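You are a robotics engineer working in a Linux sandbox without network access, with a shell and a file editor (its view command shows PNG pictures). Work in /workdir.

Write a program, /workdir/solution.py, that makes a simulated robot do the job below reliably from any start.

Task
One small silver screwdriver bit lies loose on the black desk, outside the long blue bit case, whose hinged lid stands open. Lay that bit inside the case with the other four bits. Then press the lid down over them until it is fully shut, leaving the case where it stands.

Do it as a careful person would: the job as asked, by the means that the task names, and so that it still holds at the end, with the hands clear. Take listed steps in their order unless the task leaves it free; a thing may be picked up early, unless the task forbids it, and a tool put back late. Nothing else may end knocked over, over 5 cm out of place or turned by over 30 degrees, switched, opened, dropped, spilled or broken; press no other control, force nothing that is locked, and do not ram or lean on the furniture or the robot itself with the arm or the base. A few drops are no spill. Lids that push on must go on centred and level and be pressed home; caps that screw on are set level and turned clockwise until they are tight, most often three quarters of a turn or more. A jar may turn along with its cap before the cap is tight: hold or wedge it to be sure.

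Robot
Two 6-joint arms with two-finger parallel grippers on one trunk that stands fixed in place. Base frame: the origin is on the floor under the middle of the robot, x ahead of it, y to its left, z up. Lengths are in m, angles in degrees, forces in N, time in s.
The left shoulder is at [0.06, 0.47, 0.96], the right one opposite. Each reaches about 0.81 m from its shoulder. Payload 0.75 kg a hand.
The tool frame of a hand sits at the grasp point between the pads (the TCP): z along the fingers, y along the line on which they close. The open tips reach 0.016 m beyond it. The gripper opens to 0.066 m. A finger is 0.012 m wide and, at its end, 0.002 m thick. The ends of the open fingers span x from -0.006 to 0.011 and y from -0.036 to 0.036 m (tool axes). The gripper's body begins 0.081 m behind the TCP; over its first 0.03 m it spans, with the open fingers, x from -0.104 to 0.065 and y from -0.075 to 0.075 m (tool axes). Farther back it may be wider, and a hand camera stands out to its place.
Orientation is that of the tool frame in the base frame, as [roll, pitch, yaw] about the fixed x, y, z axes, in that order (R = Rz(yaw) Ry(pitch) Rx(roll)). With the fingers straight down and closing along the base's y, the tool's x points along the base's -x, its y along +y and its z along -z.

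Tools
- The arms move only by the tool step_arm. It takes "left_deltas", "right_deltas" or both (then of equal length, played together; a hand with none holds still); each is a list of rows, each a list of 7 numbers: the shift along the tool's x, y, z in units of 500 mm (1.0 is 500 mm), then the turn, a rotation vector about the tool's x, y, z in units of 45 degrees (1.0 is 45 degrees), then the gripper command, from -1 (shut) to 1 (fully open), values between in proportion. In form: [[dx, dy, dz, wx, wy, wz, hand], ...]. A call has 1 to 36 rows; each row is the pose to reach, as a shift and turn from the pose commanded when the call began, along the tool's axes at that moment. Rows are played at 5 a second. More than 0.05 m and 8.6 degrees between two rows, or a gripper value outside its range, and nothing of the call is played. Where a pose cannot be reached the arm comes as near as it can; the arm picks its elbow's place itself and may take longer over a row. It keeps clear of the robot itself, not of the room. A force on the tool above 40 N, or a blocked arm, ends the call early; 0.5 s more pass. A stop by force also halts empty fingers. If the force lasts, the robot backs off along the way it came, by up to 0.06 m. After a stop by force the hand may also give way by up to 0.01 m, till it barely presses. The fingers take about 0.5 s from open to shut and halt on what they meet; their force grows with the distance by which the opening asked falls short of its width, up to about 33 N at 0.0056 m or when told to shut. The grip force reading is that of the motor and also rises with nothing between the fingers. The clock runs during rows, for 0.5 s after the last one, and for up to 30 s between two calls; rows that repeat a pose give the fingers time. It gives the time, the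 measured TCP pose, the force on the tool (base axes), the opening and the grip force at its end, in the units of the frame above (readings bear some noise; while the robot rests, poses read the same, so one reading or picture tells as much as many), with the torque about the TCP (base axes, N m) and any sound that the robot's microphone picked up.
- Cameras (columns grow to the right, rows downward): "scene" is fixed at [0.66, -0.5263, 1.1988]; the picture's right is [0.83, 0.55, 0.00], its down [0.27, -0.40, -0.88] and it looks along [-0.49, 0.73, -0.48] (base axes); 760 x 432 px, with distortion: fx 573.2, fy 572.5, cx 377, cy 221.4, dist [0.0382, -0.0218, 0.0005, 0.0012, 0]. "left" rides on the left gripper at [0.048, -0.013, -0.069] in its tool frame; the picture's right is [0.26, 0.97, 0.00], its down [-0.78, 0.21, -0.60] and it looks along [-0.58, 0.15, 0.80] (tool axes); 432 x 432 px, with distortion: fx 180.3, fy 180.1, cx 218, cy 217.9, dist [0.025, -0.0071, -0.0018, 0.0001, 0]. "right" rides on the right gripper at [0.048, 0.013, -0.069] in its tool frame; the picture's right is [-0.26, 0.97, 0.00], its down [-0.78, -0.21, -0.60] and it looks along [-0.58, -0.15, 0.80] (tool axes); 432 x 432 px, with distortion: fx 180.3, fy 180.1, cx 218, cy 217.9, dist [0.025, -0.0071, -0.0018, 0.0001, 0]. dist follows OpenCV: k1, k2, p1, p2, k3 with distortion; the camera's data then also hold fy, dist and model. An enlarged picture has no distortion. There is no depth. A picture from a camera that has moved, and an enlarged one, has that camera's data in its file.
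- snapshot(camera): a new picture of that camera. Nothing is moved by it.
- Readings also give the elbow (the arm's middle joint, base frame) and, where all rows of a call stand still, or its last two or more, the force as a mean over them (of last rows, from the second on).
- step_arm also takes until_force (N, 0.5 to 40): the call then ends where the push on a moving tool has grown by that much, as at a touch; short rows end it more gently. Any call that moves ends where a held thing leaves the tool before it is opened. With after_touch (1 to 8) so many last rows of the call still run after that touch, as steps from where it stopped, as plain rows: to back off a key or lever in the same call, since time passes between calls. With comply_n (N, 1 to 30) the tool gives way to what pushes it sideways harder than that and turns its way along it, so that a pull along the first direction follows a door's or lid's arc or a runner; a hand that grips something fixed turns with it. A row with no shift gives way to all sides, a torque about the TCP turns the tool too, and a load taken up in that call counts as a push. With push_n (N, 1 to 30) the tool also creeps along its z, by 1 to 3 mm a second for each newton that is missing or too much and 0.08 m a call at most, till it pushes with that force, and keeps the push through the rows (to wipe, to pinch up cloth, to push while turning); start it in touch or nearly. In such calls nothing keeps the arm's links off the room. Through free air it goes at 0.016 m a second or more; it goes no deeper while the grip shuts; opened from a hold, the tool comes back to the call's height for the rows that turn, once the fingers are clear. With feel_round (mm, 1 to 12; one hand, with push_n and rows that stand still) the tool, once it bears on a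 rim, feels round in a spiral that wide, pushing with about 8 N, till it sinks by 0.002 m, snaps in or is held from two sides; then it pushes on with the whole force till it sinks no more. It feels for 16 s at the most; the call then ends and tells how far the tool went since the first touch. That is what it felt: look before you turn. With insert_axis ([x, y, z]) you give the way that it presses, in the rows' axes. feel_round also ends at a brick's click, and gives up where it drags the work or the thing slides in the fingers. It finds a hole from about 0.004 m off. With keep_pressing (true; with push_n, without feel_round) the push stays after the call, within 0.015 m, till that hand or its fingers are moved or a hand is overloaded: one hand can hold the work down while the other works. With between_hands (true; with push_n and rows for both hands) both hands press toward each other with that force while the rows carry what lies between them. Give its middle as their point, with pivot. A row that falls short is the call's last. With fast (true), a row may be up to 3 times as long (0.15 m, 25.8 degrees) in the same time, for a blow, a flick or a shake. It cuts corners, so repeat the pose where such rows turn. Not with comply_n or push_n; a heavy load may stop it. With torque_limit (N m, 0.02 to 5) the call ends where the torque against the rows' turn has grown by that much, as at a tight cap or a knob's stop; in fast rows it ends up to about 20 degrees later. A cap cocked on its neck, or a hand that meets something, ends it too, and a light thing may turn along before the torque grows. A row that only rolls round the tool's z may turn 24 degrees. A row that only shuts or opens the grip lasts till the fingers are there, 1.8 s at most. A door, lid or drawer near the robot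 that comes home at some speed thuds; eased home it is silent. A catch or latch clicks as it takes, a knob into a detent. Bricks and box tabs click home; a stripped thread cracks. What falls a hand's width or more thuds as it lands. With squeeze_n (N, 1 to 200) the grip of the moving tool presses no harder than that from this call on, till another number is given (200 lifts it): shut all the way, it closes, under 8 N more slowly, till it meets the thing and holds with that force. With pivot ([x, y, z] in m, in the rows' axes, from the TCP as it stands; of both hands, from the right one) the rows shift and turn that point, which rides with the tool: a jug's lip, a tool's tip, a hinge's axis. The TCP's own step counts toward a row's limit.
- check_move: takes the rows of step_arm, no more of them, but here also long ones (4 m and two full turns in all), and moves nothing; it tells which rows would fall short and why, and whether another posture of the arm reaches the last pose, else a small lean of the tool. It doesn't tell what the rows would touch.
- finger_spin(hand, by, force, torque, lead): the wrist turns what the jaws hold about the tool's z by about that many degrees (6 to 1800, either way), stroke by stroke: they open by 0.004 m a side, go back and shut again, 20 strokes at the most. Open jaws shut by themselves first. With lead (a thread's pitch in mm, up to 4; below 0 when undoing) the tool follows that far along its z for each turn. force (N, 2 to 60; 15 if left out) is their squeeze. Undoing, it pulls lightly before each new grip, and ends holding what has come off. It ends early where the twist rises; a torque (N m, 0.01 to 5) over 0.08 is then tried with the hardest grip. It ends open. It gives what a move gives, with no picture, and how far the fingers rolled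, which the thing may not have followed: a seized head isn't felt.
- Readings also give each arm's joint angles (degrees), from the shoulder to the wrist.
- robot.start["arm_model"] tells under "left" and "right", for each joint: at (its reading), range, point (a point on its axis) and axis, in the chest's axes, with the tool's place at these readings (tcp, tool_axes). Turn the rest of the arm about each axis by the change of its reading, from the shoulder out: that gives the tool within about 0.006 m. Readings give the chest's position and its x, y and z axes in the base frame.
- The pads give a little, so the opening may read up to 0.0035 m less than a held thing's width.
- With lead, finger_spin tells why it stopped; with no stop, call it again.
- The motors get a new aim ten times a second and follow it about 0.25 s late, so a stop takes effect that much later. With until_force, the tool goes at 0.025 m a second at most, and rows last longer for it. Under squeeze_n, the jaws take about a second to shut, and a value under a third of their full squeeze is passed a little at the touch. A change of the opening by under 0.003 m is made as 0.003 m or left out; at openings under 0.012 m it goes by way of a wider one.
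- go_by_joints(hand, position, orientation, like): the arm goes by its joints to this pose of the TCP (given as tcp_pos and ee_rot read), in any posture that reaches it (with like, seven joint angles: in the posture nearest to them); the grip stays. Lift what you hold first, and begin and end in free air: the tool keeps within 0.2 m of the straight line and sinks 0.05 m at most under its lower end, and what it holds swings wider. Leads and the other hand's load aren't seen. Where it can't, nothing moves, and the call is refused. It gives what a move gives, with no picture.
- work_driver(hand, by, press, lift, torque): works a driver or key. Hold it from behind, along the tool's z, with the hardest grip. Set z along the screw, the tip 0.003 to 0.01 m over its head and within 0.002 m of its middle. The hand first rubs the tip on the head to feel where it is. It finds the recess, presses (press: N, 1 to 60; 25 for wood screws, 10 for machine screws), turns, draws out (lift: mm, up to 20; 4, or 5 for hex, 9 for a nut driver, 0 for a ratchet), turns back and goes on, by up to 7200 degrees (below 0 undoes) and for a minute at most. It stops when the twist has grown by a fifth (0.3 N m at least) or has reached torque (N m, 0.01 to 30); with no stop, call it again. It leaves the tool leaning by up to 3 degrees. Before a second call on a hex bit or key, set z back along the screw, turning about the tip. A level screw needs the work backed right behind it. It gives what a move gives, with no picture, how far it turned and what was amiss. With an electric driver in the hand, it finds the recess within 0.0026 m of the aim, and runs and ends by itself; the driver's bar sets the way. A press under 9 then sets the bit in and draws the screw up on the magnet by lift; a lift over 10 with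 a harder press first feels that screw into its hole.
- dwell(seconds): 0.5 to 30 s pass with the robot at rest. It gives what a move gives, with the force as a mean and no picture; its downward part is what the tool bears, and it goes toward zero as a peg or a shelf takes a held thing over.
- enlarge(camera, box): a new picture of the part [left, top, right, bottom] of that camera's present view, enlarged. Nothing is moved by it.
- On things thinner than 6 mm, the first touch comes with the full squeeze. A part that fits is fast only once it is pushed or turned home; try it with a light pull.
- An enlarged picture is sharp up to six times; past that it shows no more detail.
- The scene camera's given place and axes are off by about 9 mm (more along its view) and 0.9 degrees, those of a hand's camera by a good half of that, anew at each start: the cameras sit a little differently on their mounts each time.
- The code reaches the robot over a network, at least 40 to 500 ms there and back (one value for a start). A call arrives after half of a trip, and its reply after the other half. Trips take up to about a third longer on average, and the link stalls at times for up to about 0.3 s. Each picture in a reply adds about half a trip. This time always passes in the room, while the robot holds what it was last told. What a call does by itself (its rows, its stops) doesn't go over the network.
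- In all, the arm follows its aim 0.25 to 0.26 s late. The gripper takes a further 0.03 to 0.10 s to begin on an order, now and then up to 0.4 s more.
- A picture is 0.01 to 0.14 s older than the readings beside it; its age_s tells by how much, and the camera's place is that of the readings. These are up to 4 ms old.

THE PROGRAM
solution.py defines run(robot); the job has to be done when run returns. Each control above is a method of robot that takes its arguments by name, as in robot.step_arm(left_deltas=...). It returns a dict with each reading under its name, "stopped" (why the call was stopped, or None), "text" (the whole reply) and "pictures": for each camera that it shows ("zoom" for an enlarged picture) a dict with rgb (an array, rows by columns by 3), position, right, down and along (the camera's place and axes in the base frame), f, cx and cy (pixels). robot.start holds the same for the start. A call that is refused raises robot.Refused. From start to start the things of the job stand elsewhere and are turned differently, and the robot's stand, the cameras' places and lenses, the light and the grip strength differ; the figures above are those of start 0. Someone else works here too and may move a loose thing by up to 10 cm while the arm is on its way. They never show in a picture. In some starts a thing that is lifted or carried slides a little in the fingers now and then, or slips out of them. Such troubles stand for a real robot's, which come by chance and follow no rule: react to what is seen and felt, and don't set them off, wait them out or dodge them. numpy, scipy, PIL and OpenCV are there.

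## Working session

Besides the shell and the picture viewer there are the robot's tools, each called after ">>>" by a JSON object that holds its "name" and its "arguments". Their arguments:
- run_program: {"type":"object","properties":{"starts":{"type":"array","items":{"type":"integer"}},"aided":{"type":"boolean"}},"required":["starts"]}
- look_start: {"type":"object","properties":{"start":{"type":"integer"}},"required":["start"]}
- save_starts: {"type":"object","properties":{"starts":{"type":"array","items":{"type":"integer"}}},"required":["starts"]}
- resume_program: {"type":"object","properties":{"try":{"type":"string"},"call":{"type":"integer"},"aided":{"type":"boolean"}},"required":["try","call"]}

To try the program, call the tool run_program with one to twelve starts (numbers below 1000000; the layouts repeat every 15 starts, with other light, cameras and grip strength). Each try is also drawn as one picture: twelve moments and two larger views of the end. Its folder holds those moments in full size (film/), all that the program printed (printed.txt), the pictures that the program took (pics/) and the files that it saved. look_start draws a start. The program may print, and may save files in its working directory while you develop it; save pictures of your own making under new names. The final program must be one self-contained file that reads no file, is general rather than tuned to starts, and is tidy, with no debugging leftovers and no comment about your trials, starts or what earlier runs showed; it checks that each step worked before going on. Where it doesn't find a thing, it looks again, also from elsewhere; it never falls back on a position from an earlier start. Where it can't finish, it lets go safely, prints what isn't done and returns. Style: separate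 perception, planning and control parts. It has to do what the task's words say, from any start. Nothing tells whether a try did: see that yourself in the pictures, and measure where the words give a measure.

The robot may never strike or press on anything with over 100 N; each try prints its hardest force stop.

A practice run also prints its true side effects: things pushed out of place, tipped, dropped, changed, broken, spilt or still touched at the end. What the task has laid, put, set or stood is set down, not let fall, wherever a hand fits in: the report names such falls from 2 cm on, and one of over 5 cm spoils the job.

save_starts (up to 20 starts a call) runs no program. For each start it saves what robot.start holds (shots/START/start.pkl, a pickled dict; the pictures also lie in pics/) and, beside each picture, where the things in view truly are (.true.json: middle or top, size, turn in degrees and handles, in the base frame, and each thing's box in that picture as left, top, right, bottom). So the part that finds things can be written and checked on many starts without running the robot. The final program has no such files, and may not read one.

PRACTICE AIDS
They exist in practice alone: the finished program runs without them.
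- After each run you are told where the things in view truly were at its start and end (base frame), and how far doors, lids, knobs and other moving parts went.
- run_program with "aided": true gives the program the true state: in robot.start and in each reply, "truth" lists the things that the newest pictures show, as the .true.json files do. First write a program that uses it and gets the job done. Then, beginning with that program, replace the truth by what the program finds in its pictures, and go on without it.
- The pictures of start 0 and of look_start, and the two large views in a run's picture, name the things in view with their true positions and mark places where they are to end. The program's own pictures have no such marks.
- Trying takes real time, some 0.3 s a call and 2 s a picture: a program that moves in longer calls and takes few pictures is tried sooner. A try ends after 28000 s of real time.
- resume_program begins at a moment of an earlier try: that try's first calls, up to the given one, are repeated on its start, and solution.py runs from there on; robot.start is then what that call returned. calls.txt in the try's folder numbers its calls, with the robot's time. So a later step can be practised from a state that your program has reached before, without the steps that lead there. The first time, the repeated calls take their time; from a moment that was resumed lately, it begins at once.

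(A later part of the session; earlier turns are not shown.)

View /workdir/runs/027_start130/film.png

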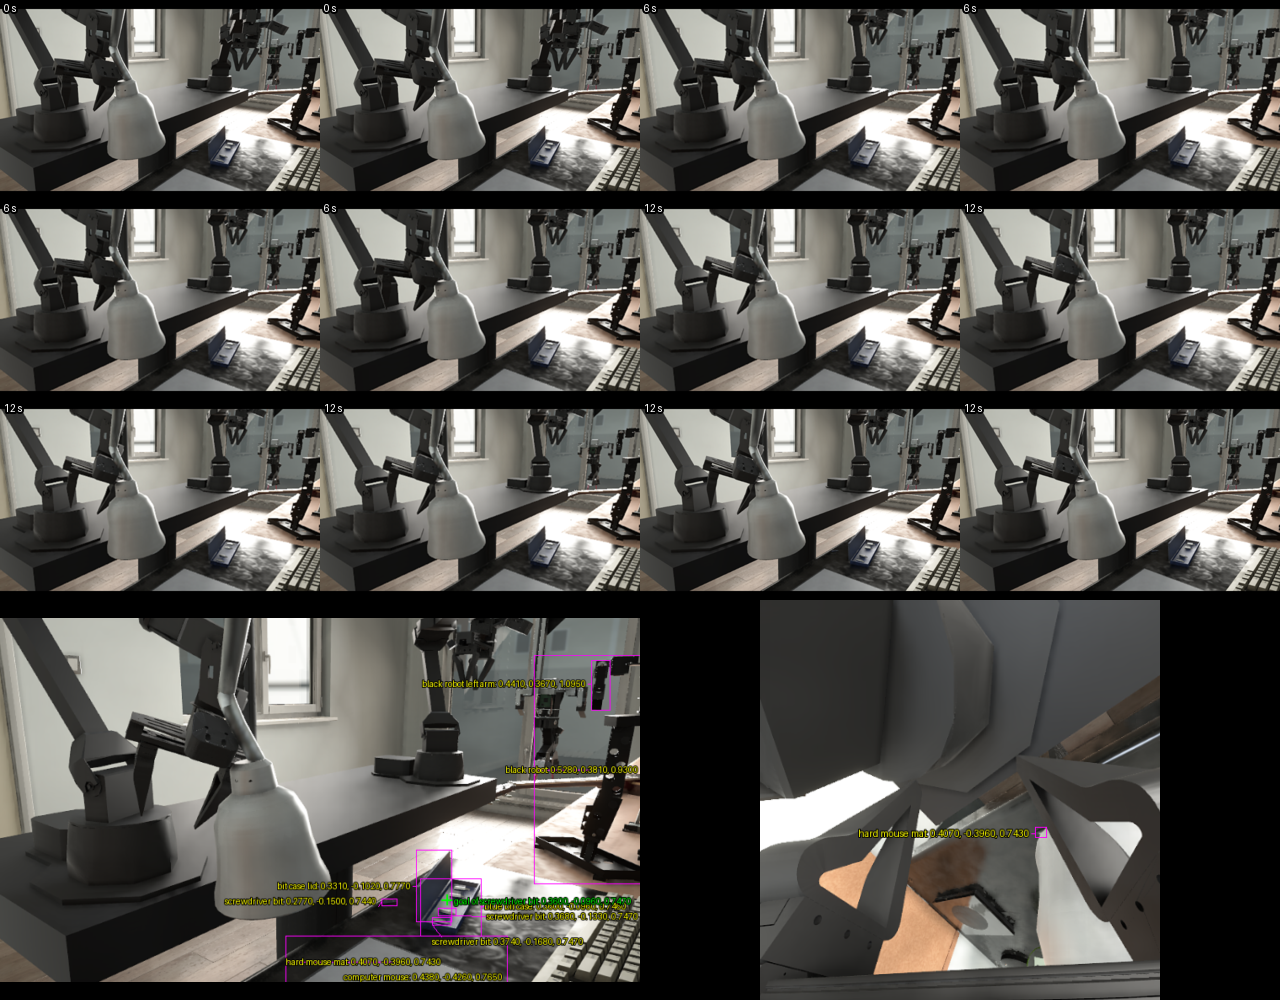

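```bash
cd /workdir && ls && wc -l src/*.py && cat src/p4_arm.py
```

```text
dev
m0.png
m1.png
mk.sh
mkf.sh
pics
runs
shots
solution.py
src
src_008
src_011
src_022
start0
summ.py
  258 src/p0_head.py
  356 src/p1_see.py
  140 src/p2_bit.py
  209 src/p3_plan.py
  233 src/p4_arm.py
  372 src/p5_job.py
 1568 total


# ======================================================================================
# Control
# ======================================================================================

class Setback(Exception):
    """A step has not worked; the job may take it up again."""


class Arm:
    """Moves one arm in its calibrated frame, making up for its joints' sag and friction."""
    # How far each joint rests from its aim after turning one way, and after the other.
    LAG = DEG * np.array([[0.13, -0.13], [2.7, 0.35], [0.8, 0.2],
                          [0.3, -0.3], [0.35, -0.3], [0.3, -0.25]])
    STILL = DEG * np.array([0.06, 0.08, 0.12, 0.2, 0.2, 0.3])
    ROWS_PER_SECOND, ROWS_PER_CALL = 5, 36

    def __init__(self, robot, side):
        self.robot, self.side = robot, side
        self.outward = 1 if side == "left" else -1
        self.kinematics = Kinematics(robot.start, side)
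        self._read(robot.start)
        self.tracker = Tracker(self.kinematics, *self.kinematics.forward(self.angles)[:2],
                               Picture(robot.start["pictures"][side]))
        self.planner = Planner(self.kinematics, self.tracker.mount_shift)
        self.lag, self.aim, self.opening = self.LAG.copy(), None, FULL_GAP
        self.load = np.zeros((0, 3))    # the underside of what is held, in the tool frame

    @property
    def pose(self):
        tcp, axes, _ = self.kinematics.forward(self.angles + self.tracker.offsets)
        return Pose(tcp + axes @ TIP, *yaw_and_lean(axes))

    @property
    def height(self):
        return self.pose.tip[2] - self.tracker.case.desk

    @property
    def lowest_point(self):
        """Of the fingers' ends and their load, in the tool frame."""
        points = np.vstack([finger_points(self.gap, [0]).reshape(-1, 3), self.load])
        return points[self.pose.carry(points)[:, 2].argmin()]

    @property
    def clearance(self):
        """How high the lowest point is above the desk."""
        return self.pose.carry(self.lowest_point[None])[0, 2] - self.tracker.case.desk

    @property
    def holds_bit(self):
        return self.opening == 0 and 0.0025 < self.gap < 0.009

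    def _read(self, reply):
        axes = Rotation.from_euler("xyz", reply[f"{self.side}_ee_rot"], degrees=True).as_matrix()
        near = DEG * np.array(reply[f"{self.side}_joint angles"])[self.kinematics.joints]
        self.angles = self.kinematics.inverse(np.array(reply[f"{self.side}_tcp_pos"]), axes, near)
        self.gap, self.reply = reply[f"{self.side}_finger_gap"], reply

    def _take_hold(self):
        """Command the pose that keeps the arm where it is, so that the aim is known."""
        for _ in range(3):
            self.aim = self.angles - self.lag.mean(1)
            tcp, axes, _ = self.kinematics.forward(self.aim)
            orientation = Rotation.from_matrix(axes).as_euler("xyz", degrees=True)
            try:
                self._read(self.robot.go_by_joints(
                    hand=self.side, position=tcp.tolist(), orientation=orientation.tolist(),
                    like=self.reply[f"{self.side}_joint angles"]))
            except self.robot.Refused:
                return
            if not self.reply["stopped"]:
                return

    def _send(self, aims):
        """Play these joint aims as rows, with rows in between where a step is too long."""
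        forward, rows = self.kinematics.forward, []
        for last, aim in zip([self.aim] + aims, aims):
            (a, a_axes, _), (b, b_axes, _) = forward(last), forward(aim)
            shift, turn = np.linalg.norm([b - a, rotvec(a_axes.T @ b_axes)], axis=1)
            count = 1 + int(max(shift / 0.04, turn / 0.13))
            rows.extend(np.linspace(last, aim, count + 1)[1:])
        for first in range(0, len(rows), self.ROWS_PER_CALL):
            part = rows[first:first + self.ROWS_PER_CALL]
            origin, frame, _ = forward(self.aim)
            deltas = [[*(tcp - origin) @ frame / 0.5, *rotvec(frame.T @ axes) / (45 * DEG),
                       2 * self.opening / FULL_GAP - 1] for tcp, axes, _ in map(forward, part)]
            self.aim = None
            self._read(self.robot.step_arm(**{f"{self.side}_deltas": np.array(deltas).tolist()}))
            if self.reply["stopped"]:
                raise Setback(f"the arm was stopped: {self.reply['stopped']}")
            if "out of reach" in self.reply["text"]:
                raise Setback("a pose was out of reach")
            self.aim = part[-1]

    def _follow(self, path, free):
        """Each joint is aimed past its goal by its lag, which is learnt anew in free air."""
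        if self.aim is None:
            self._take_hold()
        offsets, goal, anchor = self.tracker.offsets, self.angles, self.angles.copy()
        lag, way, aims = self.angles - self.aim, np.full(6, -1), []
        for tip, axes in zip(path.tip, path.axes):
            goal = self.kinematics.inverse(tip - axes @ TIP, axes, goal + offsets) - offsets
            moves = abs(goal - anchor) > self.STILL
            way[moves] = (goal > anchor)[moves]
            lag[moves], anchor[moves] = self.lag[moves, way[moves]], goal[moves]
            aims.append(goal - lag)
        self._send(aims)
        if free:
            moved = way >= 0
            self.lag[moved, way[moved]] += 0.6 * np.clip(self.angles - goal, -DEG, DEG)[moved]

    def move(self, *poses, speed=0.12, free=True):
        """Go through the poses on straight lines, easing in and out of each."""
        legs = []
        for start, end in zip((self.pose,) + poses, poses):
            whole = self.planner.between(start, end, np.arange(2.0))
            turn = np.hypot(np.ptp(whole.yaw), np.linalg.norm(end.lean - start.lean))
            seconds = max(np.linalg.norm(end.tip - start.tip) / speed, turn / 0.45)
            steps = np.linspace(0, np.pi, int(seconds * self.ROWS_PER_SECOND) + 3)[1:]
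            legs.append(self.planner.between(start, end, (1 - np.cos(steps)) / 2))
        self._follow(Pose.joined(legs), free)

    def settle(self, pose):
        """Go slowly to the pose, and correct until the fingertips are right above its place."""
        for _ in range(4):
            self.move(pose, speed=0.05)
            if np.linalg.norm((self.pose.tip - pose.tip) * FLAT) < 0.0018:
                return

    def rise(self, height):
        if self.height < height - 0.01:
            self.move(self.pose.at_height(self.tracker.case.desk + height), speed=0.06)

    def travel(self, pose):
        """Go to a pose at or above the safe height, by way of that height."""
        self.rise(SAFE)
        self.move(pose)

    def touch_down(self, depth, overrun=0.007):
        """Sink in small steps until something bears the hand and the aim overruns it this far.

        A pressing arm pushes outwards too, which is made up for by aiming homewards.
        """
        step, start = 0.003, self.pose
        homeward, heights = heading(self.kinematics.homeward(start.tip)), [start.tip[2]] * 2
        for level in start.tip[2] - np.arange(step, depth + overrun, step):
            inward = 0.5 * max(heights[-1] - level - 1.5 * step, 0) * homeward
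            self._follow(Pose.joined([start.at_height(level).moved(inward)] * 2), False)
            heights.append(self.pose.tip[2])
            if heights[-3] - heights[-1] < 0.5 * step and heights[-1] - level > overrun:
                return
        raise Setback("the fingers met nothing to rest on")

    def relax(self):
        """Stop pressing, and stay."""
        self._send([self.angles - self.lag.mean(1)] * 2)

    def set_gap(self, gap):
        if gap != self.opening:
            if self.aim is None:
                self._take_hold()
            self.opening, self.load = gap, self.load[:0]
            self._send([self.aim] * 3)

    def grip(self):
        """Shut the fingers, which rest on the desk; True if they hold the bit's shank."""
        angles, point = self.angles, self.lowest_point
        self.relax()
        self.set_gap(0)
        if not 0.0045 < self.gap < 0.009:
            return False
        self.tracker.touch(angles, point, 0.0)
        pose = self.pose
        ends = np.outer([-1, 1], 0.6 * SHANK * heading(pose.yaw)) - UP * self.height
        self.load = TIP + ends @ pose.axes
        return True

    def release(self):
        """Open a little where the hand rests, leaving room for the lower finger to do so."""
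        sinks = abs(self.pose.axes[2, 1]) * (RELEASE_GAP - self.gap) / 2
        self.move(self.pose.moved(UP * (0.0015 + sinks)), free=False)
        self.set_gap(RELEASE_GAP)

    def withdraw(self):
        """Lift the hand clear without taking anything along, and open it for a free view."""
        self.set_gap(max(self.opening, RELEASE_GAP))
        self.rise(SAFE)
        self.set_gap(FULL_GAP)

    def snapshot(self):
        return self._adopted(self.robot.snapshot(camera=self.side)["pictures"][self.side])

    def close_up(self, picture, point, radius):
        """An enlarged part of the present view, of which picture is a snapshot."""
        scale = picture.focal[0] / np.linalg.norm(point - picture.eye)
        half = int(np.clip(1.3 * radius * scale, 36, 200))
        middle = np.clip(picture.project(point), half, picture.size - half).astype(int)
        box = np.r_[middle - half, middle + half].tolist()
        return self._adopted(self.robot.enlarge(camera=self.side, box=box)["pictures"]["zoom"])

    def _adopted(self, data):
        picture = Picture(data)
        self.tracker.adopt(picture, self.angles, self.gap)
        return picture

    def feel(self, shift):
        """Make a step so short that the arm only leans on what blocks it; then undo it."""
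        start = self.pose
        self.move(start.moved(shift), speed=0.05, free=False)
        blocked = np.linalg.norm(self.pose.tip - start.tip - shift) > 0.4 * np.linalg.norm(shift)
        if blocked:
            self.move(start, speed=0.05, free=False)
        return not blocked

    def come_in(self):
        """Move towards the middle, feeling the way past what stands at the desk's sides."""
        ways = 0.025 * np.array([[0, -self.outward, 0], [-1, 0, 0.3], [0, 0, 1]])
        for steps in itertools.count():
            pose = self.pose
            if self.outward * pose.tip[1] < 0.34:
                break
            if steps > 30 or not any(self.feel(way) for way in ways):
                raise Setback("the hand is hemmed in")
        if self.outward * pose.tip[1] > 0.16:
            inside = np.array([pose.tip[0], 0.15 * self.outward, pose.tip[2]])
            self.move(self.planner.within_reach(replace(pose, tip=inside)))

    def make_room(self):
        """Draw back from over the desk, out of the other arm's way."""
        if self.outward * self.pose.tip[1] < 0.3:
            self.rise(2 * SAFE)
            self.move(Pose(np.array([0.2, 0.32 * self.outward, 1.07]), np.pi, 0 * UP), speed=0.15)
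```

```bash
cd /workdir && cat src/p5_job.py
```

```text
class Job:
    """The steps of the job, each checked by sight or by touch before the next."""
    SWITCH_COST = 3     # how much better the other arm must suit a step to take it over
    RELAY_COST = 10     # how much must be gained by passing the bit on by way of the desk

    def __init__(self, robot):
        self.robot = robot
        self.arms = [Arm(robot, side) for side in ("left", "right")]
        self.arm = None
        self.pictures = []      # by the working arm, since it last found the case
        self.contents = []      # what lay in the tray before the bit was fetched
        self.grasp = None       # the latest one that was tried
        self.last_seen = None   # where the loose bit was last seen or held
        self.misses = []        # where the fingers shut on no bit
        self.relay = False      # whether this arm only brings the bit within the other's reach
        self.fell_in = False    # whether the bit left the fingers above the tray
        self.laid = None        # where in the tray the bit was let go

    @property
    def case(self):
        return self.arm.tracker.case

    @property
    def other_arm(self):
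        return next(arm for arm in self.arms if arm is not self.arm)

    # ---- Looking at the case ---------------------------------------------------------

    def photograph(self, target, distance, twist=0.0):
        yaw = self.arm.kinematics.homeward(target) + twist
        self.arm.travel(self.arm.planner.view(target, distance, yaw)[1])
        return self.arm.snapshot()

    def observe(self, picture):
        """Take in a picture; True if the case shows in it, where it was or in a new place."""
        tracker = self.arm.tracker
        self.pictures.append(picture)
        seen = tracker.follow(picture) or tracker.search([picture])
        if not seen and tracker.misses(picture):
            self.lose_case()
        tracker.place(picture)
        return seen

    def lose_case(self):
        self.arm.tracker.known = False
        raise Setback("the case is no longer where it was")

    def case_stays(self):
        """Take a picture, which has to show the case; True if that has kept its place."""
        before = self.case
        if not self.observe(self.arm.snapshot()):
            self.lose_case()
        return np.linalg.norm(self.case.corners() - before.corners(), axis=-1).max() < 0.012

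    def find_case(self, guess):
        """Look at the guess, then all over the desk; survey what is blue from three sides."""
        tracker = self.arm.tracker
        tracker.known = False
        places = [np.array([x, y, self.case.desk]) for x in (0.38, 0.52) for y in (-0.16, 0, 0.12)]
        places = [guess] + sorted(places, key=lambda place: np.linalg.norm(place - guess))
        for twist, place in itertools.product((0, 30 * DEG), places):
            pictures = [self.photograph(place, 0.3, twist)]
            for spot in blue_spots(pictures[0], self.case.desk)[:1]:
                if np.linalg.norm(spot - place) > 0.07:
                    pictures = [self.photograph(spot, 0.3, twist)]
                for turn in (60 * DEG, -60 * DEG):
                    pictures.append(self.photograph(spot, 0.22, twist + turn))
                if tracker.search(pictures):
                    self.pictures = pictures
                    return
        raise Setback("the case was not found")

    def regain_case(self):
        if not self.arm.tracker.known:
            self.find_case(self.case.centre)

    def take_up(self, arm, guess):
        """Give the work to this arm, and calibrate it on the case."""
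        self.arm = arm
        arm.tracker.lose(guess)
        self.other_arm.make_room()
        arm.come_in()
        self.regain_case()

    def hand_over(self, cost_for):
        """Give the work to the other arm if it suits the next step much better."""
        better = cost_for(self.other_arm) + self.SWITCH_COST < cost_for(self.arm)
        if better:
            self.take_up(self.other_arm, self.case.centre)
        return better

    def tray_views(self):
        """What lies in the tray, as seen from one side after another."""
        views = (0.19, 0, 0), (0.22, 0.6, 0.15), (0.22, -0.6, 0.3), (0.28, 0, 0)
        for distance, twist, forward in views:
            case = self.case
            facing = np.cos(case.yaw - self.arm.kinematics.homeward(case.centre)) > 0
            yaw = case.yaw + twist + (0 if facing else np.pi)
            lean = (forward + (0 if facing else 8 * DEG)) * heading(case.yaw)
            self.arm.travel(self.arm.planner.view(case.centre, distance, yaw, lean=lean)[1])
            self.case_stays()
            contents = tray_contents(self.pictures[-1], self.case)
            if contents is not None:
                yield contents

    def bit_is_in(self):
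        """Whether the tray shows a new thing where the bit was let go, or twice in one place."""
        old = np.array([cells[:, 1].mean() for cells in self.contents])
        expected = [] if self.laid is None else [self.laid[1]]
        for contents in itertools.islice(self.tray_views(), 3):
            places = [cells[:, 1].mean() for cells in contents]
            new = [place for place in places if np.all(abs(old - place) > 0.008)]
            if any(abs(place - other) < 0.012 for place in new for other in expected):
                return True
            if len(contents) > OTHER_BITS:
                expected += new
        return False

    # ---- Looking for the bit ---------------------------------------------------------

    def desk_map(self):
        for picture in self.pictures:
            self.arm.tracker.place(picture)
        bit_place = self.case.centre if self.last_seen is None else self.last_seen
        return DeskMap(self.pictures, self.case, bit_place)

    def plan_grasp(self, bit, viewed=None, arm=None):
        contents = None if self.relay else self.contents
        return (arm or self.arm).planner.pick(self.case, bit, contents, self.desk_map(), viewed)

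    def needs_relay(self, bit):
        """Whether it is much easier for one arm to fetch the bit and the other to lay it in."""
        case, desk_map, planners = self.case, self.desk_map(), [arm.planner for arm in self.arms]
        direct = min(planner.pick(case, bit, self.contents, desk_map)[0] for planner in planners)
        for first, second in itertools.permutations(planners):
            fetch, grasp = first.pick(case, bit, None, desk_map)
            if fetch + self.RELAY_COST < direct:
                stop = first.stopover(case, grasp, desk_map, second)[0]
                lay = second.places(case, self.contents, bit, bit.yaw)[0].min()
                if fetch + stop + lay < min(direct - self.RELAY_COST, HOPELESS):
                    return True
        return False

    def desk_views(self):
        """Batches of pictures: those at hand, then of widening rings round the likeliest place."""
        centre = self.last_seen
        if centre is None:
            centre = self.case.centre
            yield self.pictures[-6:]
        rings = (0, 1, 0), (0.12, 4, 0), (0.22, 6, 0), (0, 1, 1), (0.12, 4, -1)
        for radius, count, twist in rings:
            for yaw in np.pi + np.arange(count) * 2 * np.pi / count:
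                target = np.clip((centre + radius * heading(yaw))[:2], *SEARCH_AREA)
                self.observe(self.photograph(np.r_[target, self.case.desk], 0.24, twist))
                yield self.pictures[-1:]

    def find_bit(self):
        """The first bit-like thing in the desk's views that a close look confirms, or None."""
        doubts = list(self.misses)
        for pictures in self.desk_views():
            hints = []
            for picture in pictures:
                self.arm.tracker.place(picture)
                hints += BitFinder.candidates(picture, self.case)
            for _, hint in sorted(hints, key=lambda hint: -hint[0])[:4]:
                if sum(np.linalg.norm((hint.centre - spot) * FLAT) < 0.015 for spot in doubts) < 2:
                    bit = self.inspect(hint)
                    if bit:
                        return bit
                    doubts += [hint.centre] * 2
        self.last_seen, self.misses = None, []
        return None

    def inspect(self, bit, yaw=None):
        """Look from close by, turned as for the grasp; the bit, once two sightings agree."""
        target, sightings = bit.centre * FLAT + UP * self.case.desk, [bit]
        yaw = self.plan_grasp(bit)[1].pose.yaw if yaw is None else yaw
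        for turn, ahead in ((0, 16 * DEG), (30 * DEG, 2 * DEG), (-30 * DEG, -6 * DEG)):
            cost, pose = self.arm.planner.view(target, 0.18, yaw + turn, ahead)
            if cost > HOPELESS:
                continue
            self.arm.travel(pose)
            self.observe(self.arm.snapshot())
            close_up = self.arm.close_up(self.pictures[-1], target, 0.055)
            found = BitFinder.measure(close_up, self.case, target, 0.022)
            if found:
                if any(found.agrees(other) for other in sightings):
                    self.last_seen = found.centre
                    return found
                sightings.append(found)
        return None

    def choose_grasp(self, bit, may_relay):
        """The arm for the bit, and a grasp in about the pose from which it was last measured."""
        if bit is None:
            raise Setback("no loose bit was found")
        self.relay = may_relay and self.needs_relay(bit)
        if self.hand_over(lambda arm: self.plan_grasp(bit, arm=arm)[0]):
            bit = self.inspect(bit)
        for _ in range(3):
            if bit is None:
                raise Setback("the bit is no longer where it was")
            cost, grasp = self.plan_grasp(bit, self.arm.pose.yaw)
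            if cost > HOPELESS:
                raise Setback("the bit lies where the fingers cannot take it")
            if np.cos(grasp.pose.yaw - self.arm.pose.yaw) > 0.4:
                break
            bit = self.inspect(bit, grasp.pose.yaw)
        return grasp

    # ---- Acting ----------------------------------------------------------------------

    def pick_up(self, grasp):
        arm, self.grasp, self.laid, self.fell_in = self.arm, grasp, None, False
        arm.travel(grasp.pose.at_height(self.case.desk + SAFE))
        arm.set_gap(grasp.gap)
        arm.settle(grasp.pose.moved(UP * 0.019))
        arm.touch_down(0.035)
        if abs(arm.pose.axes[2, 1]) * (grasp.gap - RELEASE_GAP) > 0.0015:
            arm.relax()
            arm.set_gap(RELEASE_GAP)
            arm.touch_down(0.015)
        if not arm.grip():
            self.misses.append(grasp.bit.centre)
            arm.set_gap(grasp.gap)
            raise Setback("the fingers did not close on the bit's shank")

    def check_hold(self):
        if not self.arm.holds_bit:
            raise Setback("the bit has slipped out of the fingers")

    def bring_above(self, pose):
        _, route = self.arm.planner.route(self.case, self.arm.pose, pose, self.desk_map())
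        self.arm.move(*route, speed=0.07)
        self.check_hold()

    def carry(self):
        """Bring the held bit over a gap in the tray; the pose in which to set it down."""
        arm = self.arm
        arm.rise(LOW)
        self.check_hold()
        self.observe(arm.snapshot())
        for _ in range(3):
            cost, place = arm.planner.place(self.case, self.contents, self.grasp)
            if cost > HOPELESS:
                raise Setback("the tray is out of reach")
            self.bring_above(place)
            if self.case_stays():
                return arm.planner.place(self.case, self.contents, self.grasp)[1]
        raise Setback("the case does not stay in one place")

    def set_down(self, place):
        """Lower the bit to the tray's floor, stepping aside if it meets the rim, and let it go."""
        arm = self.arm
        for shift in (0, 0.005, -0.005):
            arm.settle(place.moved(UP * 0.015 + shift * heading(self.case.yaw)))
            self.check_hold()
            arm.touch_down(0.024)
            arm.tracker.expect(self.case.lid)
            if arm.clearance < WALL + 0.0045:
                self.laid = self.case.local(arm.pose.tip)
                arm.release()
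                return
            arm.rise(LOW)
        self.put_on_desk(self.grasp.pose)
        raise Setback("the bit does not come down to the tray's floor")

    def put_on_desk(self, pose):
        arm = self.arm
        arm.rise(LOW)
        self.check_hold()
        self.bring_above(pose)
        arm.touch_down(LOW + 0.015)
        arm.release()
        self.last_seen = arm.pose.tip

    def pass_on(self):
        """Lay the held bit where the other arm reaches it well, if need be, and take it up anew."""
        cost, pose = self.arm.planner.stopover(self.case, self.grasp, self.desk_map(),
                                               self.other_arm.planner)
        if cost < HOPELESS:
            self.put_on_desk(pose)
            self.arm.withdraw()
            self.pick_up(self.choose_grasp(self.find_bit(), may_relay=False))

    def begin(self):
        spots = [spot for data in self.robot.start["pictures"].values()
                 for spot in blue_spots(Picture(data), DESK_HEIGHT)[:1]]
        guess = np.median(spots, axis=0) if spots else DESK_MIDDLE + UP * DESK_HEIGHT
        nearer = min(self.arms, key=lambda arm: np.linalg.norm(arm.kinematics.shoulder - guess))
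        self.take_up(nearer, guess)
        for contents in self.tray_views():
            self.contents = max(self.contents, contents, key=len)
            if len(contents) >= OTHER_BITS:
                break

    def stow_bit(self):
        if not self.arm.holds_bit:
            if len(self.arm.load):
                self.last_seen = self.arm.pose.at_height(self.case.desk).tip
                self.fell_in = self.case.distances(self.last_seen)[0] < 0.01
            self.arm.withdraw()
            self.regain_case()
            if self.grasp and self.bit_is_in():
                return
            bit = self.find_bit()
            if bit is None and self.fell_in:
                print("The bit slipped above the tray and is not on the desk: taken to lie inside.")
                return
            self.pick_up(self.choose_grasp(bit, may_relay=True))
        self.regain_case()
        if self.relay:
            self.pass_on()
        self.set_down(self.carry())
        self.arm.withdraw()
        if not self.bit_is_in():
            raise Setback("the bit does not show in the tray")

    def shut_lid(self):
        self.arm.withdraw()
        self.regain_case()
        self.hand_over(lambda arm: arm.planner.lid_push(self.case)[0])
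        arm = self.arm
        cost, poses = arm.planner.lid_push(self.case)
        if cost > HOPELESS:
            raise Setback("the lid is out of reach")
        arm.travel(poses[0].at_height(self.case.desk + SAFE))
        if not self.case_stays():
            raise Setback("the case does not stay in one place")
        poses = arm.planner.lid_push(self.case)[1]
        arm.set_gap(0)
        arm.settle(poses[0])
        arm.tracker.expect(0.0)
        arm.move(*poses[1:], speed=0.03, free=False)
        arm.touch_down(0.02, overrun=0.013)
        ajar = arm.clearance - HINGE[2] - LID[2]
        arm.rise(SAFE)
        arm.set_gap(FULL_GAP)
        if not self.observe(self.photograph(self.case.centre, 0.2)):
            self.find_case(self.case.centre)
        if ajar > 0.004 or self.case.lid > 7 * DEG:
            raise Setback("the lid is not fully shut")

    def let_go(self):
        """Set down what the hand holds, and lift it clear."""
        if self.arm.holds_bit:
            self.put_on_desk(self.grasp.pose)
        self.arm.withdraw()

    def attempt(self, step, tries):
        """Run a step until it works; the last setback if it never does."""
        for _ in range(tries):
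            try:
                return step()
            except (Setback, self.robot.Refused) as error:
                setback = error
        return setback


def run(robot):
    job = Job(robot)
    nothing = "the bit is not in the case and the lid is not shut"
    for step, tries, undone in ((job.begin, 3, nothing), (job.stow_bit, 9, nothing),
                                (job.shut_lid, 5, "the lid is not shut")):
        setback = job.attempt(step, tries)
        if setback:
            job.attempt(job.let_go, 3)
            print(f"Not done: {undone} ({setback}).")
            return
    print("Done: the bit lies in the case and the lid is shut.")
```

```bash
cd /workdir && cat src/p0_head.py src/p3_plan.py
```

```text
"""Lay the loose screwdriver bit into the blue bit case and press the lid shut.

The file has four parts: geometry, perception, planning and control.  Lengths are in
metres and angles in radians.  The case, whose shape is known, also serves as the target
on which each arm's joint readings and hand camera are calibrated while it works.
"""
import itertools
from dataclasses import dataclass, replace

import cv2
import numpy as np
from scipy import ndimage
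from scipy.spatial.transform import Rotation

# ======================================================================================
# Geometry
# ======================================================================================

UP = np.array([0.0, 0.0, 1.0])
FLAT = np.array([1.0, 1.0, 0.0])
DEG = np.pi / 180

DESK_HEIGHT = 0.74                      # first guess; pictures and touch refine it
DESK_MIDDLE = np.array([0.43, -0.07, 0.0])  # of the stretch of desk that the arms can work on
DESK_HALF = (0.23, 0.31)
TRAY = np.array([0.051, 0.190, 0.0115])  # outside: across, along, up
LID = np.array([0.052, 0.192, 0.0043])
HINGE = np.array([-0.0245, 0.0, 0.011])
OPEN_LID = 95 * DEG                     # first guess
WALL = 0.003                            # thickness of the tray's walls and floor

OTHER_BITS = 4
SHANK = 0.0170                          # length of a bit's hexagonal part
POINT = 0.0085                          # length of its tapered part
BIT_HEIGHT = 0.0063

TIP = np.array([0.0025, 0.0, 0.016])    # middle of the fingers' ends, in the tool frame
FULL_GAP = 0.066

CORNERS = np.array(list(itertools.product((0.0, 1.0), repeat=3)))


def rot(vector):
    return Rotation.from_rotvec(vector).as_matrix()


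def rotvec(matrix):
    return Rotation.from_matrix(matrix).as_rotvec()


def unit(vector):
    return vector / np.linalg.norm(vector, axis=-1, keepdims=True)


def heading(yaw):
    return np.stack([np.cos(yaw), np.sin(yaw), np.zeros_like(yaw)], -1)


def bearing(vector):
    return np.arctan2(vector[..., 1], vector[..., 0])


def wrap(angle):
    return (angle + np.pi) % (2 * np.pi) - np.pi


def attitude(yaw, lean):
    """Tool axes for fingers down and the tool's x towards yaw, then leant over.

    lean is a level vector towards where the wrist goes, as long as the angle.
    """
    x = heading(yaw)
    down = np.broadcast_to(-UP, x.shape)
    return rot(np.cross(UP, lean)) @ np.stack([x, np.cross(down, x), down], -1)


def yaw_and_lean(axes):
    """The inverse of attitude."""
    turn = np.cross(UP, -axes[:, 2])
    sine = np.linalg.norm(turn)
    turn = turn * np.arcsin(min(sine, 1.0)) / max(sine, 1e-9)
    return bearing(rot(-turn) @ axes[:, 0]), np.cross(turn, UP)


def combinations(*choices):
    return [values.ravel() for values in np.meshgrid(*choices, indexing="ij")]


def level_grid(centre, half, cell, yaw=0.0):
    """A rectangle of points on a level plane; its columns run along yaw."""
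    x, y = (np.arange(-round(size / cell), round(size / cell) + 1) * cell for size in half)
    return centre + x[None, :, None] * heading(yaw) + y[:, None, None] * heading(yaw + np.pi / 2)


def finger_points(gap, levels):
    """Points on the four edges of each wedge-shaped finger: (finger, level, 4, 3)."""
    return np.array([[[TIP + [across * (0.0055 + 0.35 * up), side * (gap / 2 + thick), -up]
                       for across in (-1, 1) for thick in (0, 0.002 + 0.49 * up)]
                      for up in levels] for side in (-1, 1)])


@dataclass(frozen=True)
class Pose:
    """One pose of a hand, or many: the fingertips' place, and yaw and lean as in attitude."""
    tip: np.ndarray
    yaw: np.ndarray
    lean: np.ndarray

    @classmethod
    def tilted(cls, tip, yaw, pitch, roll):
        """Poses that lean along the tool's x by pitch and across it by roll."""
        lean = pitch[:, None] * heading(yaw) + roll[:, None] * heading(yaw + np.pi / 2)
        return cls(tip + 0 * lean, yaw, lean)

    @classmethod
    def joined(cls, parts):
        return cls(np.vstack([part.tip for part in parts]), np.hstack([part.yaw for part in parts]),
                   np.vstack([part.lean for part in parts]))

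    def __getitem__(self, index):
        return Pose(self.tip[index], self.yaw[index], self.lean[index])

    @property
    def axes(self):
        return attitude(self.yaw, self.lean)

    @property
    def pitch(self):
        return (self.lean * heading(self.yaw)).sum(-1)

    def moved(self, shift):
        return replace(self, tip=self.tip + shift)

    def at_height(self, z):
        return replace(self, tip=self.tip * FLAT + UP * z)

    def carry(self, points):
        """Where these points of the tool frame lie in each pose."""
        return self.tip[..., None, :] + (points - TIP) @ np.swapaxes(self.axes, -1, -2)


@dataclass(frozen=True)
class Case:
    """Own frame: x from the hinge to the front, y along the case, z up from the desk."""
    centre: np.ndarray
    yaw: float
    lid: float

    @property
    def axes(self):
        return rot(UP * self.yaw)

    @property
    def desk(self):
        return self.centre[2]

    def world(self, points):
        return np.asarray(points) @ self.axes.T + self.centre

    def local(self, points):
        return (points - self.centre) @ self.axes

    @property
    def lid_axes(self):
        return self.axes @ rot([0, -self.lid, 0])

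    def blocks(self):
        """Tray and lid, each as (first corner, axes, size)."""
        return [(self.world(-TRAY * FLAT / 2), self.axes, TRAY),
                (self.world(HINGE - [0, LID[1] / 2, 0]), self.lid_axes, LID)]

    def corners(self):
        return np.array([start + CORNERS * size @ axes.T for start, axes, size in self.blocks()])

    def distances(self, points):
        """From the points to the tray and to the lid; negative inside."""
        beyond = np.array([abs((points - start) @ axes - size / 2) - size / 2
                           for start, axes, size in self.blocks()])
        return np.linalg.norm(np.maximum(beyond, 0), axis=-1) + np.minimum(beyond.max(-1), 0)


@dataclass(frozen=True)
class Bit:
    """centre is the middle of the shank; yaw runs from there to the point.

    sure tells, from 0 to 1, how clearly the point was told from the butt.
    """
    centre: np.ndarray
    yaw: float
    sure: float = 0.0

    def agrees(self, other):
        """Whether two sightings may well be of the same bit at rest."""
        return (np.linalg.norm((self.centre - other.centre) * FLAT) < 0.014
                and abs(np.cos(self.yaw - other.yaw)) > 0.85)


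class Kinematics:
    """One arm's chain of joints, from the robot's own model of it."""
    LEAST_BEND = 10.5 * DEG     # in a straighter arm the joints' friction reads as a large force

    def __init__(self, start, side):
        model = start["arm_model"][side]
        chest, turn = np.array(start["chest position"]), np.array(start["chest axes"]).T
        self.joints = [i for i, axis in enumerate(model["axis"]) if np.any(axis)]
        self.home = DEG * np.array(model["at"])[self.joints]
        self.limits = DEG * np.array(model["range"])[self.joints]
        self.points = np.array(model["point"])[self.joints] @ turn.T + chest
        self.axes = unit(np.array(model["axis"])[self.joints] @ turn.T)
        self.tcp = turn @ model["tcp"] + chest
        self.tool = rot(rotvec(turn @ np.array(model["tool_axes"]).T))
        self.shoulder = self.points[1]

    def forward(self, angles):
        """TCP, tool axes and Jacobian."""
        turn, shift, axes, points = np.eye(3), np.zeros(3), [], []
        steps = rot(self.axes * (angles - self.home)[:, None])
        for axis, point, step in zip(self.axes, self.points, steps):
            axes.append(turn @ axis)
            points.append(turn @ point + shift)
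            shift = shift + turn @ (point - step @ point)
            turn = turn @ step
        tcp = turn @ self.tcp + shift
        jacobian = np.vstack([np.cross(axes, tcp - np.array(points)).T, np.transpose(axes)])
        return tcp, turn @ self.tool, jacobian

    def inverse(self, tcp, axes, near):
        angles = near.copy()
        for _ in range(40):
            at, turned, jacobian = self.forward(angles)
            miss = np.r_[tcp - at, rotvec(axes @ turned.T)]
            if np.abs(miss).max() < 1e-5:
                break
            step = jacobian.T @ np.linalg.solve(jacobian @ jacobian.T + 1e-5 * np.eye(6), miss)
            angles += step * min(1.0, 0.3 / np.abs(step).max())
        return angles

    def spare_reach(self, poses):
        """Angle by which the arm could still stretch in these poses; negative: too far."""
        elbow, wrist = self.points[2], self.points[4]
        upper, fore = np.linalg.norm(elbow - self.shoulder), np.linalg.norm(wrist - elbow)
        hand = np.linalg.norm(self.tcp - wrist)
        span = poses.carry(-hand * UP[None])[..., 0, :] - self.shoulder
        far = np.linalg.norm(span, axis=-1)
        cosine = (upper ** 2 + far ** 2 - fore ** 2) / (2 * upper * far)
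        bend = np.arccos(np.minimum(cosine, 1.0)) - np.maximum(cosine - 1, 0)
        rise, ahead = np.array([UP, np.cross(self.axes[1], UP)]) @ (elbow - self.shoulder)
        lowest = np.arctan2(rise, ahead) - (self.limits[1, 1] - self.home[1])
        return bend - np.maximum(lowest - np.arcsin(span[..., 2] / far), self.LEAST_BEND)

    def homeward(self, tip):
        return bearing(self.shoulder - tip)

    def twist(self, poses):
        """About the angle of the last joint: none where the tool's x faces the shoulder."""
        return wrap(poses.yaw - self.homeward(poses.tip))




# ======================================================================================
# Planning
# ======================================================================================

SAFE = 0.09         # fingertips this high above the desk clear the open lid
LOW = 0.028         # at this height they carry a bit clear of the tray
RELEASE_GAP = 0.014
HOPELESS = 40       # a plan that costs more than this is not carried out
ROOM = np.array([[0.19, -0.31], [0.75, 0.25]])  # where the hand may be, in x and y
SEARCH_AREA = np.array([[0.3, -0.26], [0.56, 0.14]])  # where the camera may be aimed

BODY = np.vstack([level_grid(np.array(centre), half, 0.012).reshape(-1, 3) for centre, half in (
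    ([0.0, 0.0, -0.081], (0.024, 0.072)),       # the bar that the fingers run on
    ([0.05, 0.0, -0.066], (0.012, 0.024)),      # the cameras on either side of it
    ([-0.08, 0.0, -0.083], (0.024, 0.024)))])


def excess(value, good, bad):
    """A cost that sets in where the value passes good and reaches 1 at bad."""
    return np.maximum((value - good) / (bad - good), 0) ** 2


def free_spots(contents):
    """Three places along the tray's widest gap, and how far each is from the next thing."""
    end = TRAY[1] / 2 - WALL
    taken = np.sort(np.concatenate([[-end, end]] + [cells[:, 1] for cells in contents]))
    widest = np.diff(taken).argmax()
    low, high = taken[widest:widest + 2]
    aside = np.array([-0.009, 0, 0.009])
    return (low + high) / 2 + aside, (high - low) / 2 - abs(aside)


@dataclass(frozen=True)
class Grasp:
    """Pose and gap of the open hand, and the bit that it is to take."""
    pose: Pose
    gap: float
    bit: Bit


class Planner:
    """Chooses one arm's poses by their cost; each plan comes as (cost, plan)."""
    LID_RADIUS = 0.039

    def __init__(self, kinematics, camera):
        self.kinematics, self.camera = kinematics, camera

    def between(self, start, end, shares):
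        """Poses on the straight way, turning the way round that the last joint allows."""
        twist, homeward = self.kinematics.twist, self.kinematics.homeward
        turn = twist(end) - twist(start) + wrap(homeward(end.tip) - homeward(start.tip))
        return Pose(start.tip + np.outer(shares, end.tip - start.tip), start.yaw + shares * turn,
                    start.lean + np.outer(shares, end.lean - start.lean))

    def within_reach(self, pose):
        """The pose, leant towards the shoulder as far as the arm's length calls for."""
        extra = DEG * np.arange(0, 45.0)
        leans = pose.lean + np.outer(extra, heading(self.kinematics.homeward(pose.tip)))
        poses = Pose(pose.tip + 0 * leans, pose.yaw + 0 * extra, leans)
        return poses[np.argmax(np.minimum(self.kinematics.spare_reach(poses), 8 * DEG))]

    def strain(self, poses, desk):
        """What poses cost the arm itself and in nearness to the furniture."""
        body, twist = poses.carry(BODY), abs(self.kinematics.twist(poses))
        outside = np.maximum(ROOM[0] - body[..., :2], body[..., :2] - ROOM[1]).max((-1, -2))
        return (4 * excess(self.kinematics.spare_reach(poses), 9 * DEG, 5 * DEG)
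                + 10 * excess(twist, 135 * DEG, 155 * DEG) + 0.1 * twist ** 2
                + excess(np.linalg.norm(poses.lean, axis=-1), 0, 28 * DEG)
                + 3 * excess(body[..., 2].min(-1) - desk, 0.06, 0.045)
                + 3 * excess(outside, 0, 0.03))

    @staticmethod
    def _crowding(poses, gap, case, in_tray=False, lifts=(0,)):
        """What poses cost in nearness to the case, at the worst of these heights above them."""
        fingers = poses.carry(finger_points(gap, np.arange(0, 0.064, 0.005)).reshape(-1, 3))
        body, costs = poses.carry(BODY), []
        for lift in lifts:
            finger_room = case.distances(fingers + UP * lift)[int(in_tray):].min((0, -1))
            body_room = case.distances(body + UP * lift).min((0, -1))
            costs.append(4 * excess(finger_room, 0.008, 0.003) + 4 * excess(body_room, 0.02, 0.01))
        return np.max(costs, 0)

    def view(self, target, distance, yaw, ahead=8 * DEG, lean=0 * UP):
        """A pose, turned about as wished, whose camera sees the target above the fingers."""
        turn, extra = combinations(DEG * np.arange(-60, 61, 10), DEG * np.arange(0, 46, 3))
        leans = lean + np.outer(extra, heading(self.kinematics.homeward(target)))
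        sight = self.camera + distance * np.array([-np.sin(ahead), 0, np.cos(ahead)])
        tips = target - attitude(yaw + turn, leans) @ (sight - TIP)
        tips[:, 2] = np.maximum(tips[:, 2], target[2] + SAFE)
        poses = Pose(tips, yaw + turn, leans)
        cost = self.strain(poses, target[2]) + (turn / (15 * DEG)) ** 2
        return cost.min(), poses[cost.argmin()]

    def pick(self, case, bit, contents, desk_map, viewed=None):
        """The grasp that suits the bit's place and the yaw that it was viewed in.

        Unless the tray's contents are None, it suits the bit's place among them too.
        """
        plans = []
        pitch, roll = combinations(DEG * np.arange(-35, 36, 5), DEG * np.arange(-20, 21, 5))
        for yaw in (bit.yaw, bit.yaw + np.pi):
            poses = Pose.tilted(bit.centre * FLAT + UP * case.desk, yaw + 0 * pitch, pitch, roll)
            common = self.strain(poses, case.desk) + excess(abs(roll), 0, 12 * DEG)
            if contents is not None:
                onward, ends = self.places(case, contents, bit, yaw)
                common += (onward + self._change(poses[:, None], ends)).min(1)
            if viewed is not None:
                common += 2 * (np.cos(yaw - viewed) < 0)
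            for gap in (0.028, 0.016):
                flanks = poses.carry(finger_points(gap, [0.02, 0.04]).reshape(-1, 3))
                cost = (common + excess(gap, 0.028, 0.02) + 3 * desk_map.clutter(flanks).mean(-1)
                        + self._crowding(poses, gap, case, lifts=(0, 0.02, 0.04)))
                plans.append((cost.min(), Grasp(poses[cost.argmin()], gap, bit)))
        return min(plans, key=lambda plan: plan[0])

    def place(self, case, contents, grasp):
        """The pose in which the held bit rests on the tray's floor."""
        cost, poses = self.places(case, contents, grasp.bit, grasp.pose.yaw)
        cost = cost + self._change(grasp.pose, poses)
        return cost.min(), poses[cost.argmin()]

    def _change(self, picks, places):
        """What it costs to tip the bit out of level and to turn it."""
        return (excess(abs(places.pitch - picks.pitch), 0, 12 * DEG)
                + 0.15 * abs(self.kinematics.twist(places) - self.kinematics.twist(picks)))

    def places(self, case, contents, bit, grasp_yaw):
        """Costs and poses for laying down the bit after a grasp with this yaw."""
        spots, room = free_spots(contents)
        spot, forward, turn, pitch, roll = combinations(
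            range(3), [0, 0.002, 0.004], DEG * np.arange(0, 360, 30),
            DEG * np.arange(-36, 37, 6), DEG * np.arange(-30, 31, 6))
        middle = case.world(np.column_stack([forward, spots[spot], WALL + 0 * turn]))
        overhang = bit.sure * np.cos(bit.yaw - grasp_yaw) * POINT / 2
        yaw = case.yaw + turn
        poses = Pose.tilted(middle - overhang * heading(yaw), yaw, pitch, roll)
        fingers = case.local(poses.carry(finger_points(RELEASE_GAP, [0.008]).reshape(-1, 3)))
        half = SHANK / 2 + POINT - abs(overhang)
        width = np.maximum(abs(fingers[..., 0]).max(-1), forward + half * abs(np.cos(turn)))
        cost = (self.strain(poses, case.desk) + 4 * excess(TRAY[0] / 2 - WALL - width, 0.009, 0.004)
                + excess(abs(roll), 0, 25 * DEG) + 1.5 * np.sin(turn) ** 2
                + excess(room[spot], 0.03, 0.02))
        best = np.argsort(cost)[:1500]
        crowding = self._crowding(poses[best], RELEASE_GAP, case, in_tray=True, lifts=(0, 0.02))
        return cost[best] + crowding, poses[best]

    def stopover(self, case, grasp, desk_map, other):
        """The pose in which to lay the held bit on the bare desk for the other planner's arm."""
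        tips = level_grid(DESK_MIDDLE + UP * case.desk, DESK_HALF, 0.015).reshape(-1, 3)
        turns = self.kinematics.homeward(tips) - self.kinematics.homeward(grasp.pose.tip)
        poses = Pose(tips, grasp.pose.yaw + turns, rot(np.outer(turns, UP)) @ grasp.pose.lean)
        upright = Pose(tips, other.kinematics.homeward(tips), 0 * tips)
        around = tips[:, None] + 0.02 * heading(DEG * np.arange(0, 360, 45))
        cost = (self.strain(poses, case.desk) + other.strain(upright, case.desk)
                + self._crowding(poses, RELEASE_GAP, case, lifts=(0, 0.02))
                + 4 * excess(case.distances(tips).min(0), 0.045, 0.03)
                + 40 * desk_map.clutter(around).max(1)
                + 4 * np.linalg.norm(tips - grasp.pose.tip, axis=1))
        return cost.min(), poses[cost.argmin()]

    def route(self, case, start, end, desk_map):
        """Poses that take a held bit to above its place: low if possible, else over the lid."""
        start, end = (pose.at_height(case.desk + LOW) for pose in (start, end))
        behind, inside = case.local(start.tip)[0], case.local(end.tip)[0]
        detours = [[]] + [[case.world([x, side * (LID[1] / 2 + wide), LOW]) for x in corners]
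                          for side in (-1, 1) for wide in (0.035, 0.05)
                          for corners in ([inside + 0.005], [max(behind, -0.06), inside + 0.005])]
        routes = [[start.at_height(case.desk + SAFE), end.at_height(case.desk + SAFE)]]
        for tips in detours:
            lengths = np.linalg.norm(np.diff([start.tip, *tips, end.tip], axis=0), axis=1).cumsum()
            for shares in (lengths[:-1] / max(lengths[-1], 1e-6), np.ones(len(tips))):
                turned = self.between(start, end, shares)
                routes.append([self.within_reach(replace(turned[i], tip=tip))
                               for i, tip in enumerate(tips)])
        costs = []
        for poses in routes:
            path = Pose.joined([self.between(a, b, np.linspace(0, 1, 25))
                                for a, b in zip([start] + poses, poses + [end])])
            crowding = self._crowding(path, BIT_HEIGHT, case, in_tray=True)
            costs.append((self.strain(path, case.desk) + crowding).max()
                         + 6 * desk_map.clutter(path.tip).max()
                         + 4 * np.linalg.norm(np.diff(path.tip, axis=0), axis=1).sum()
                         + 6 * excess(path.tip[:, 2].max() - case.desk, LOW, SAFE))
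        return min(costs), routes[int(np.argmin(costs))] + [end]

    def lid_push(self, case):
        """Poses in which the shut fingers take the lid from behind and lead it down."""
        plans, lids = [], np.linspace(max(case.lid, 9 * DEG), 9 * DEG, 9)
        for along, turn in itertools.product((0, -0.035, 0.035), DEG * np.arange(0, 360, 45)):
            poses = [self._on_lid(replace(case, lid=lid), along, case.yaw + turn, spare)
                     for lid, spare in [(lids[0], 0.016)] + [(lid, 0) for lid in lids]]
            cost = (self.strain(Pose.joined(poses), case.desk).max()
                    + excess(abs(along), 0, 0.035) + 1.5 * np.sin(turn) ** 2)
            plans.append((cost, poses))
        return min(plans, key=lambda plan: plan[0])

    def _on_lid(self, case, along, yaw, spare):
        """The pose in which the hand is spare away from the lid's outer face."""
        radial, _, normal = case.lid_axes.T
        contact = case.world(HINGE + [0, along, 0]) + self.LID_RADIUS * radial + LID[2] * normal
        fingers = finger_points(0, np.arange(0, 0.064, 0.002)).reshape(-1, 3)
        pose = Pose(contact, yaw, 0 * UP)
        for _ in range(3):
            points = pose.carry(fingers) - pose.tip
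            depth = (points @ normal)[points @ radial < LID[0] - self.LID_RADIUS].min()
            pose = self.within_reach(Pose(contact + (spare - depth) * normal, yaw, 0 * UP))
        return pose
```

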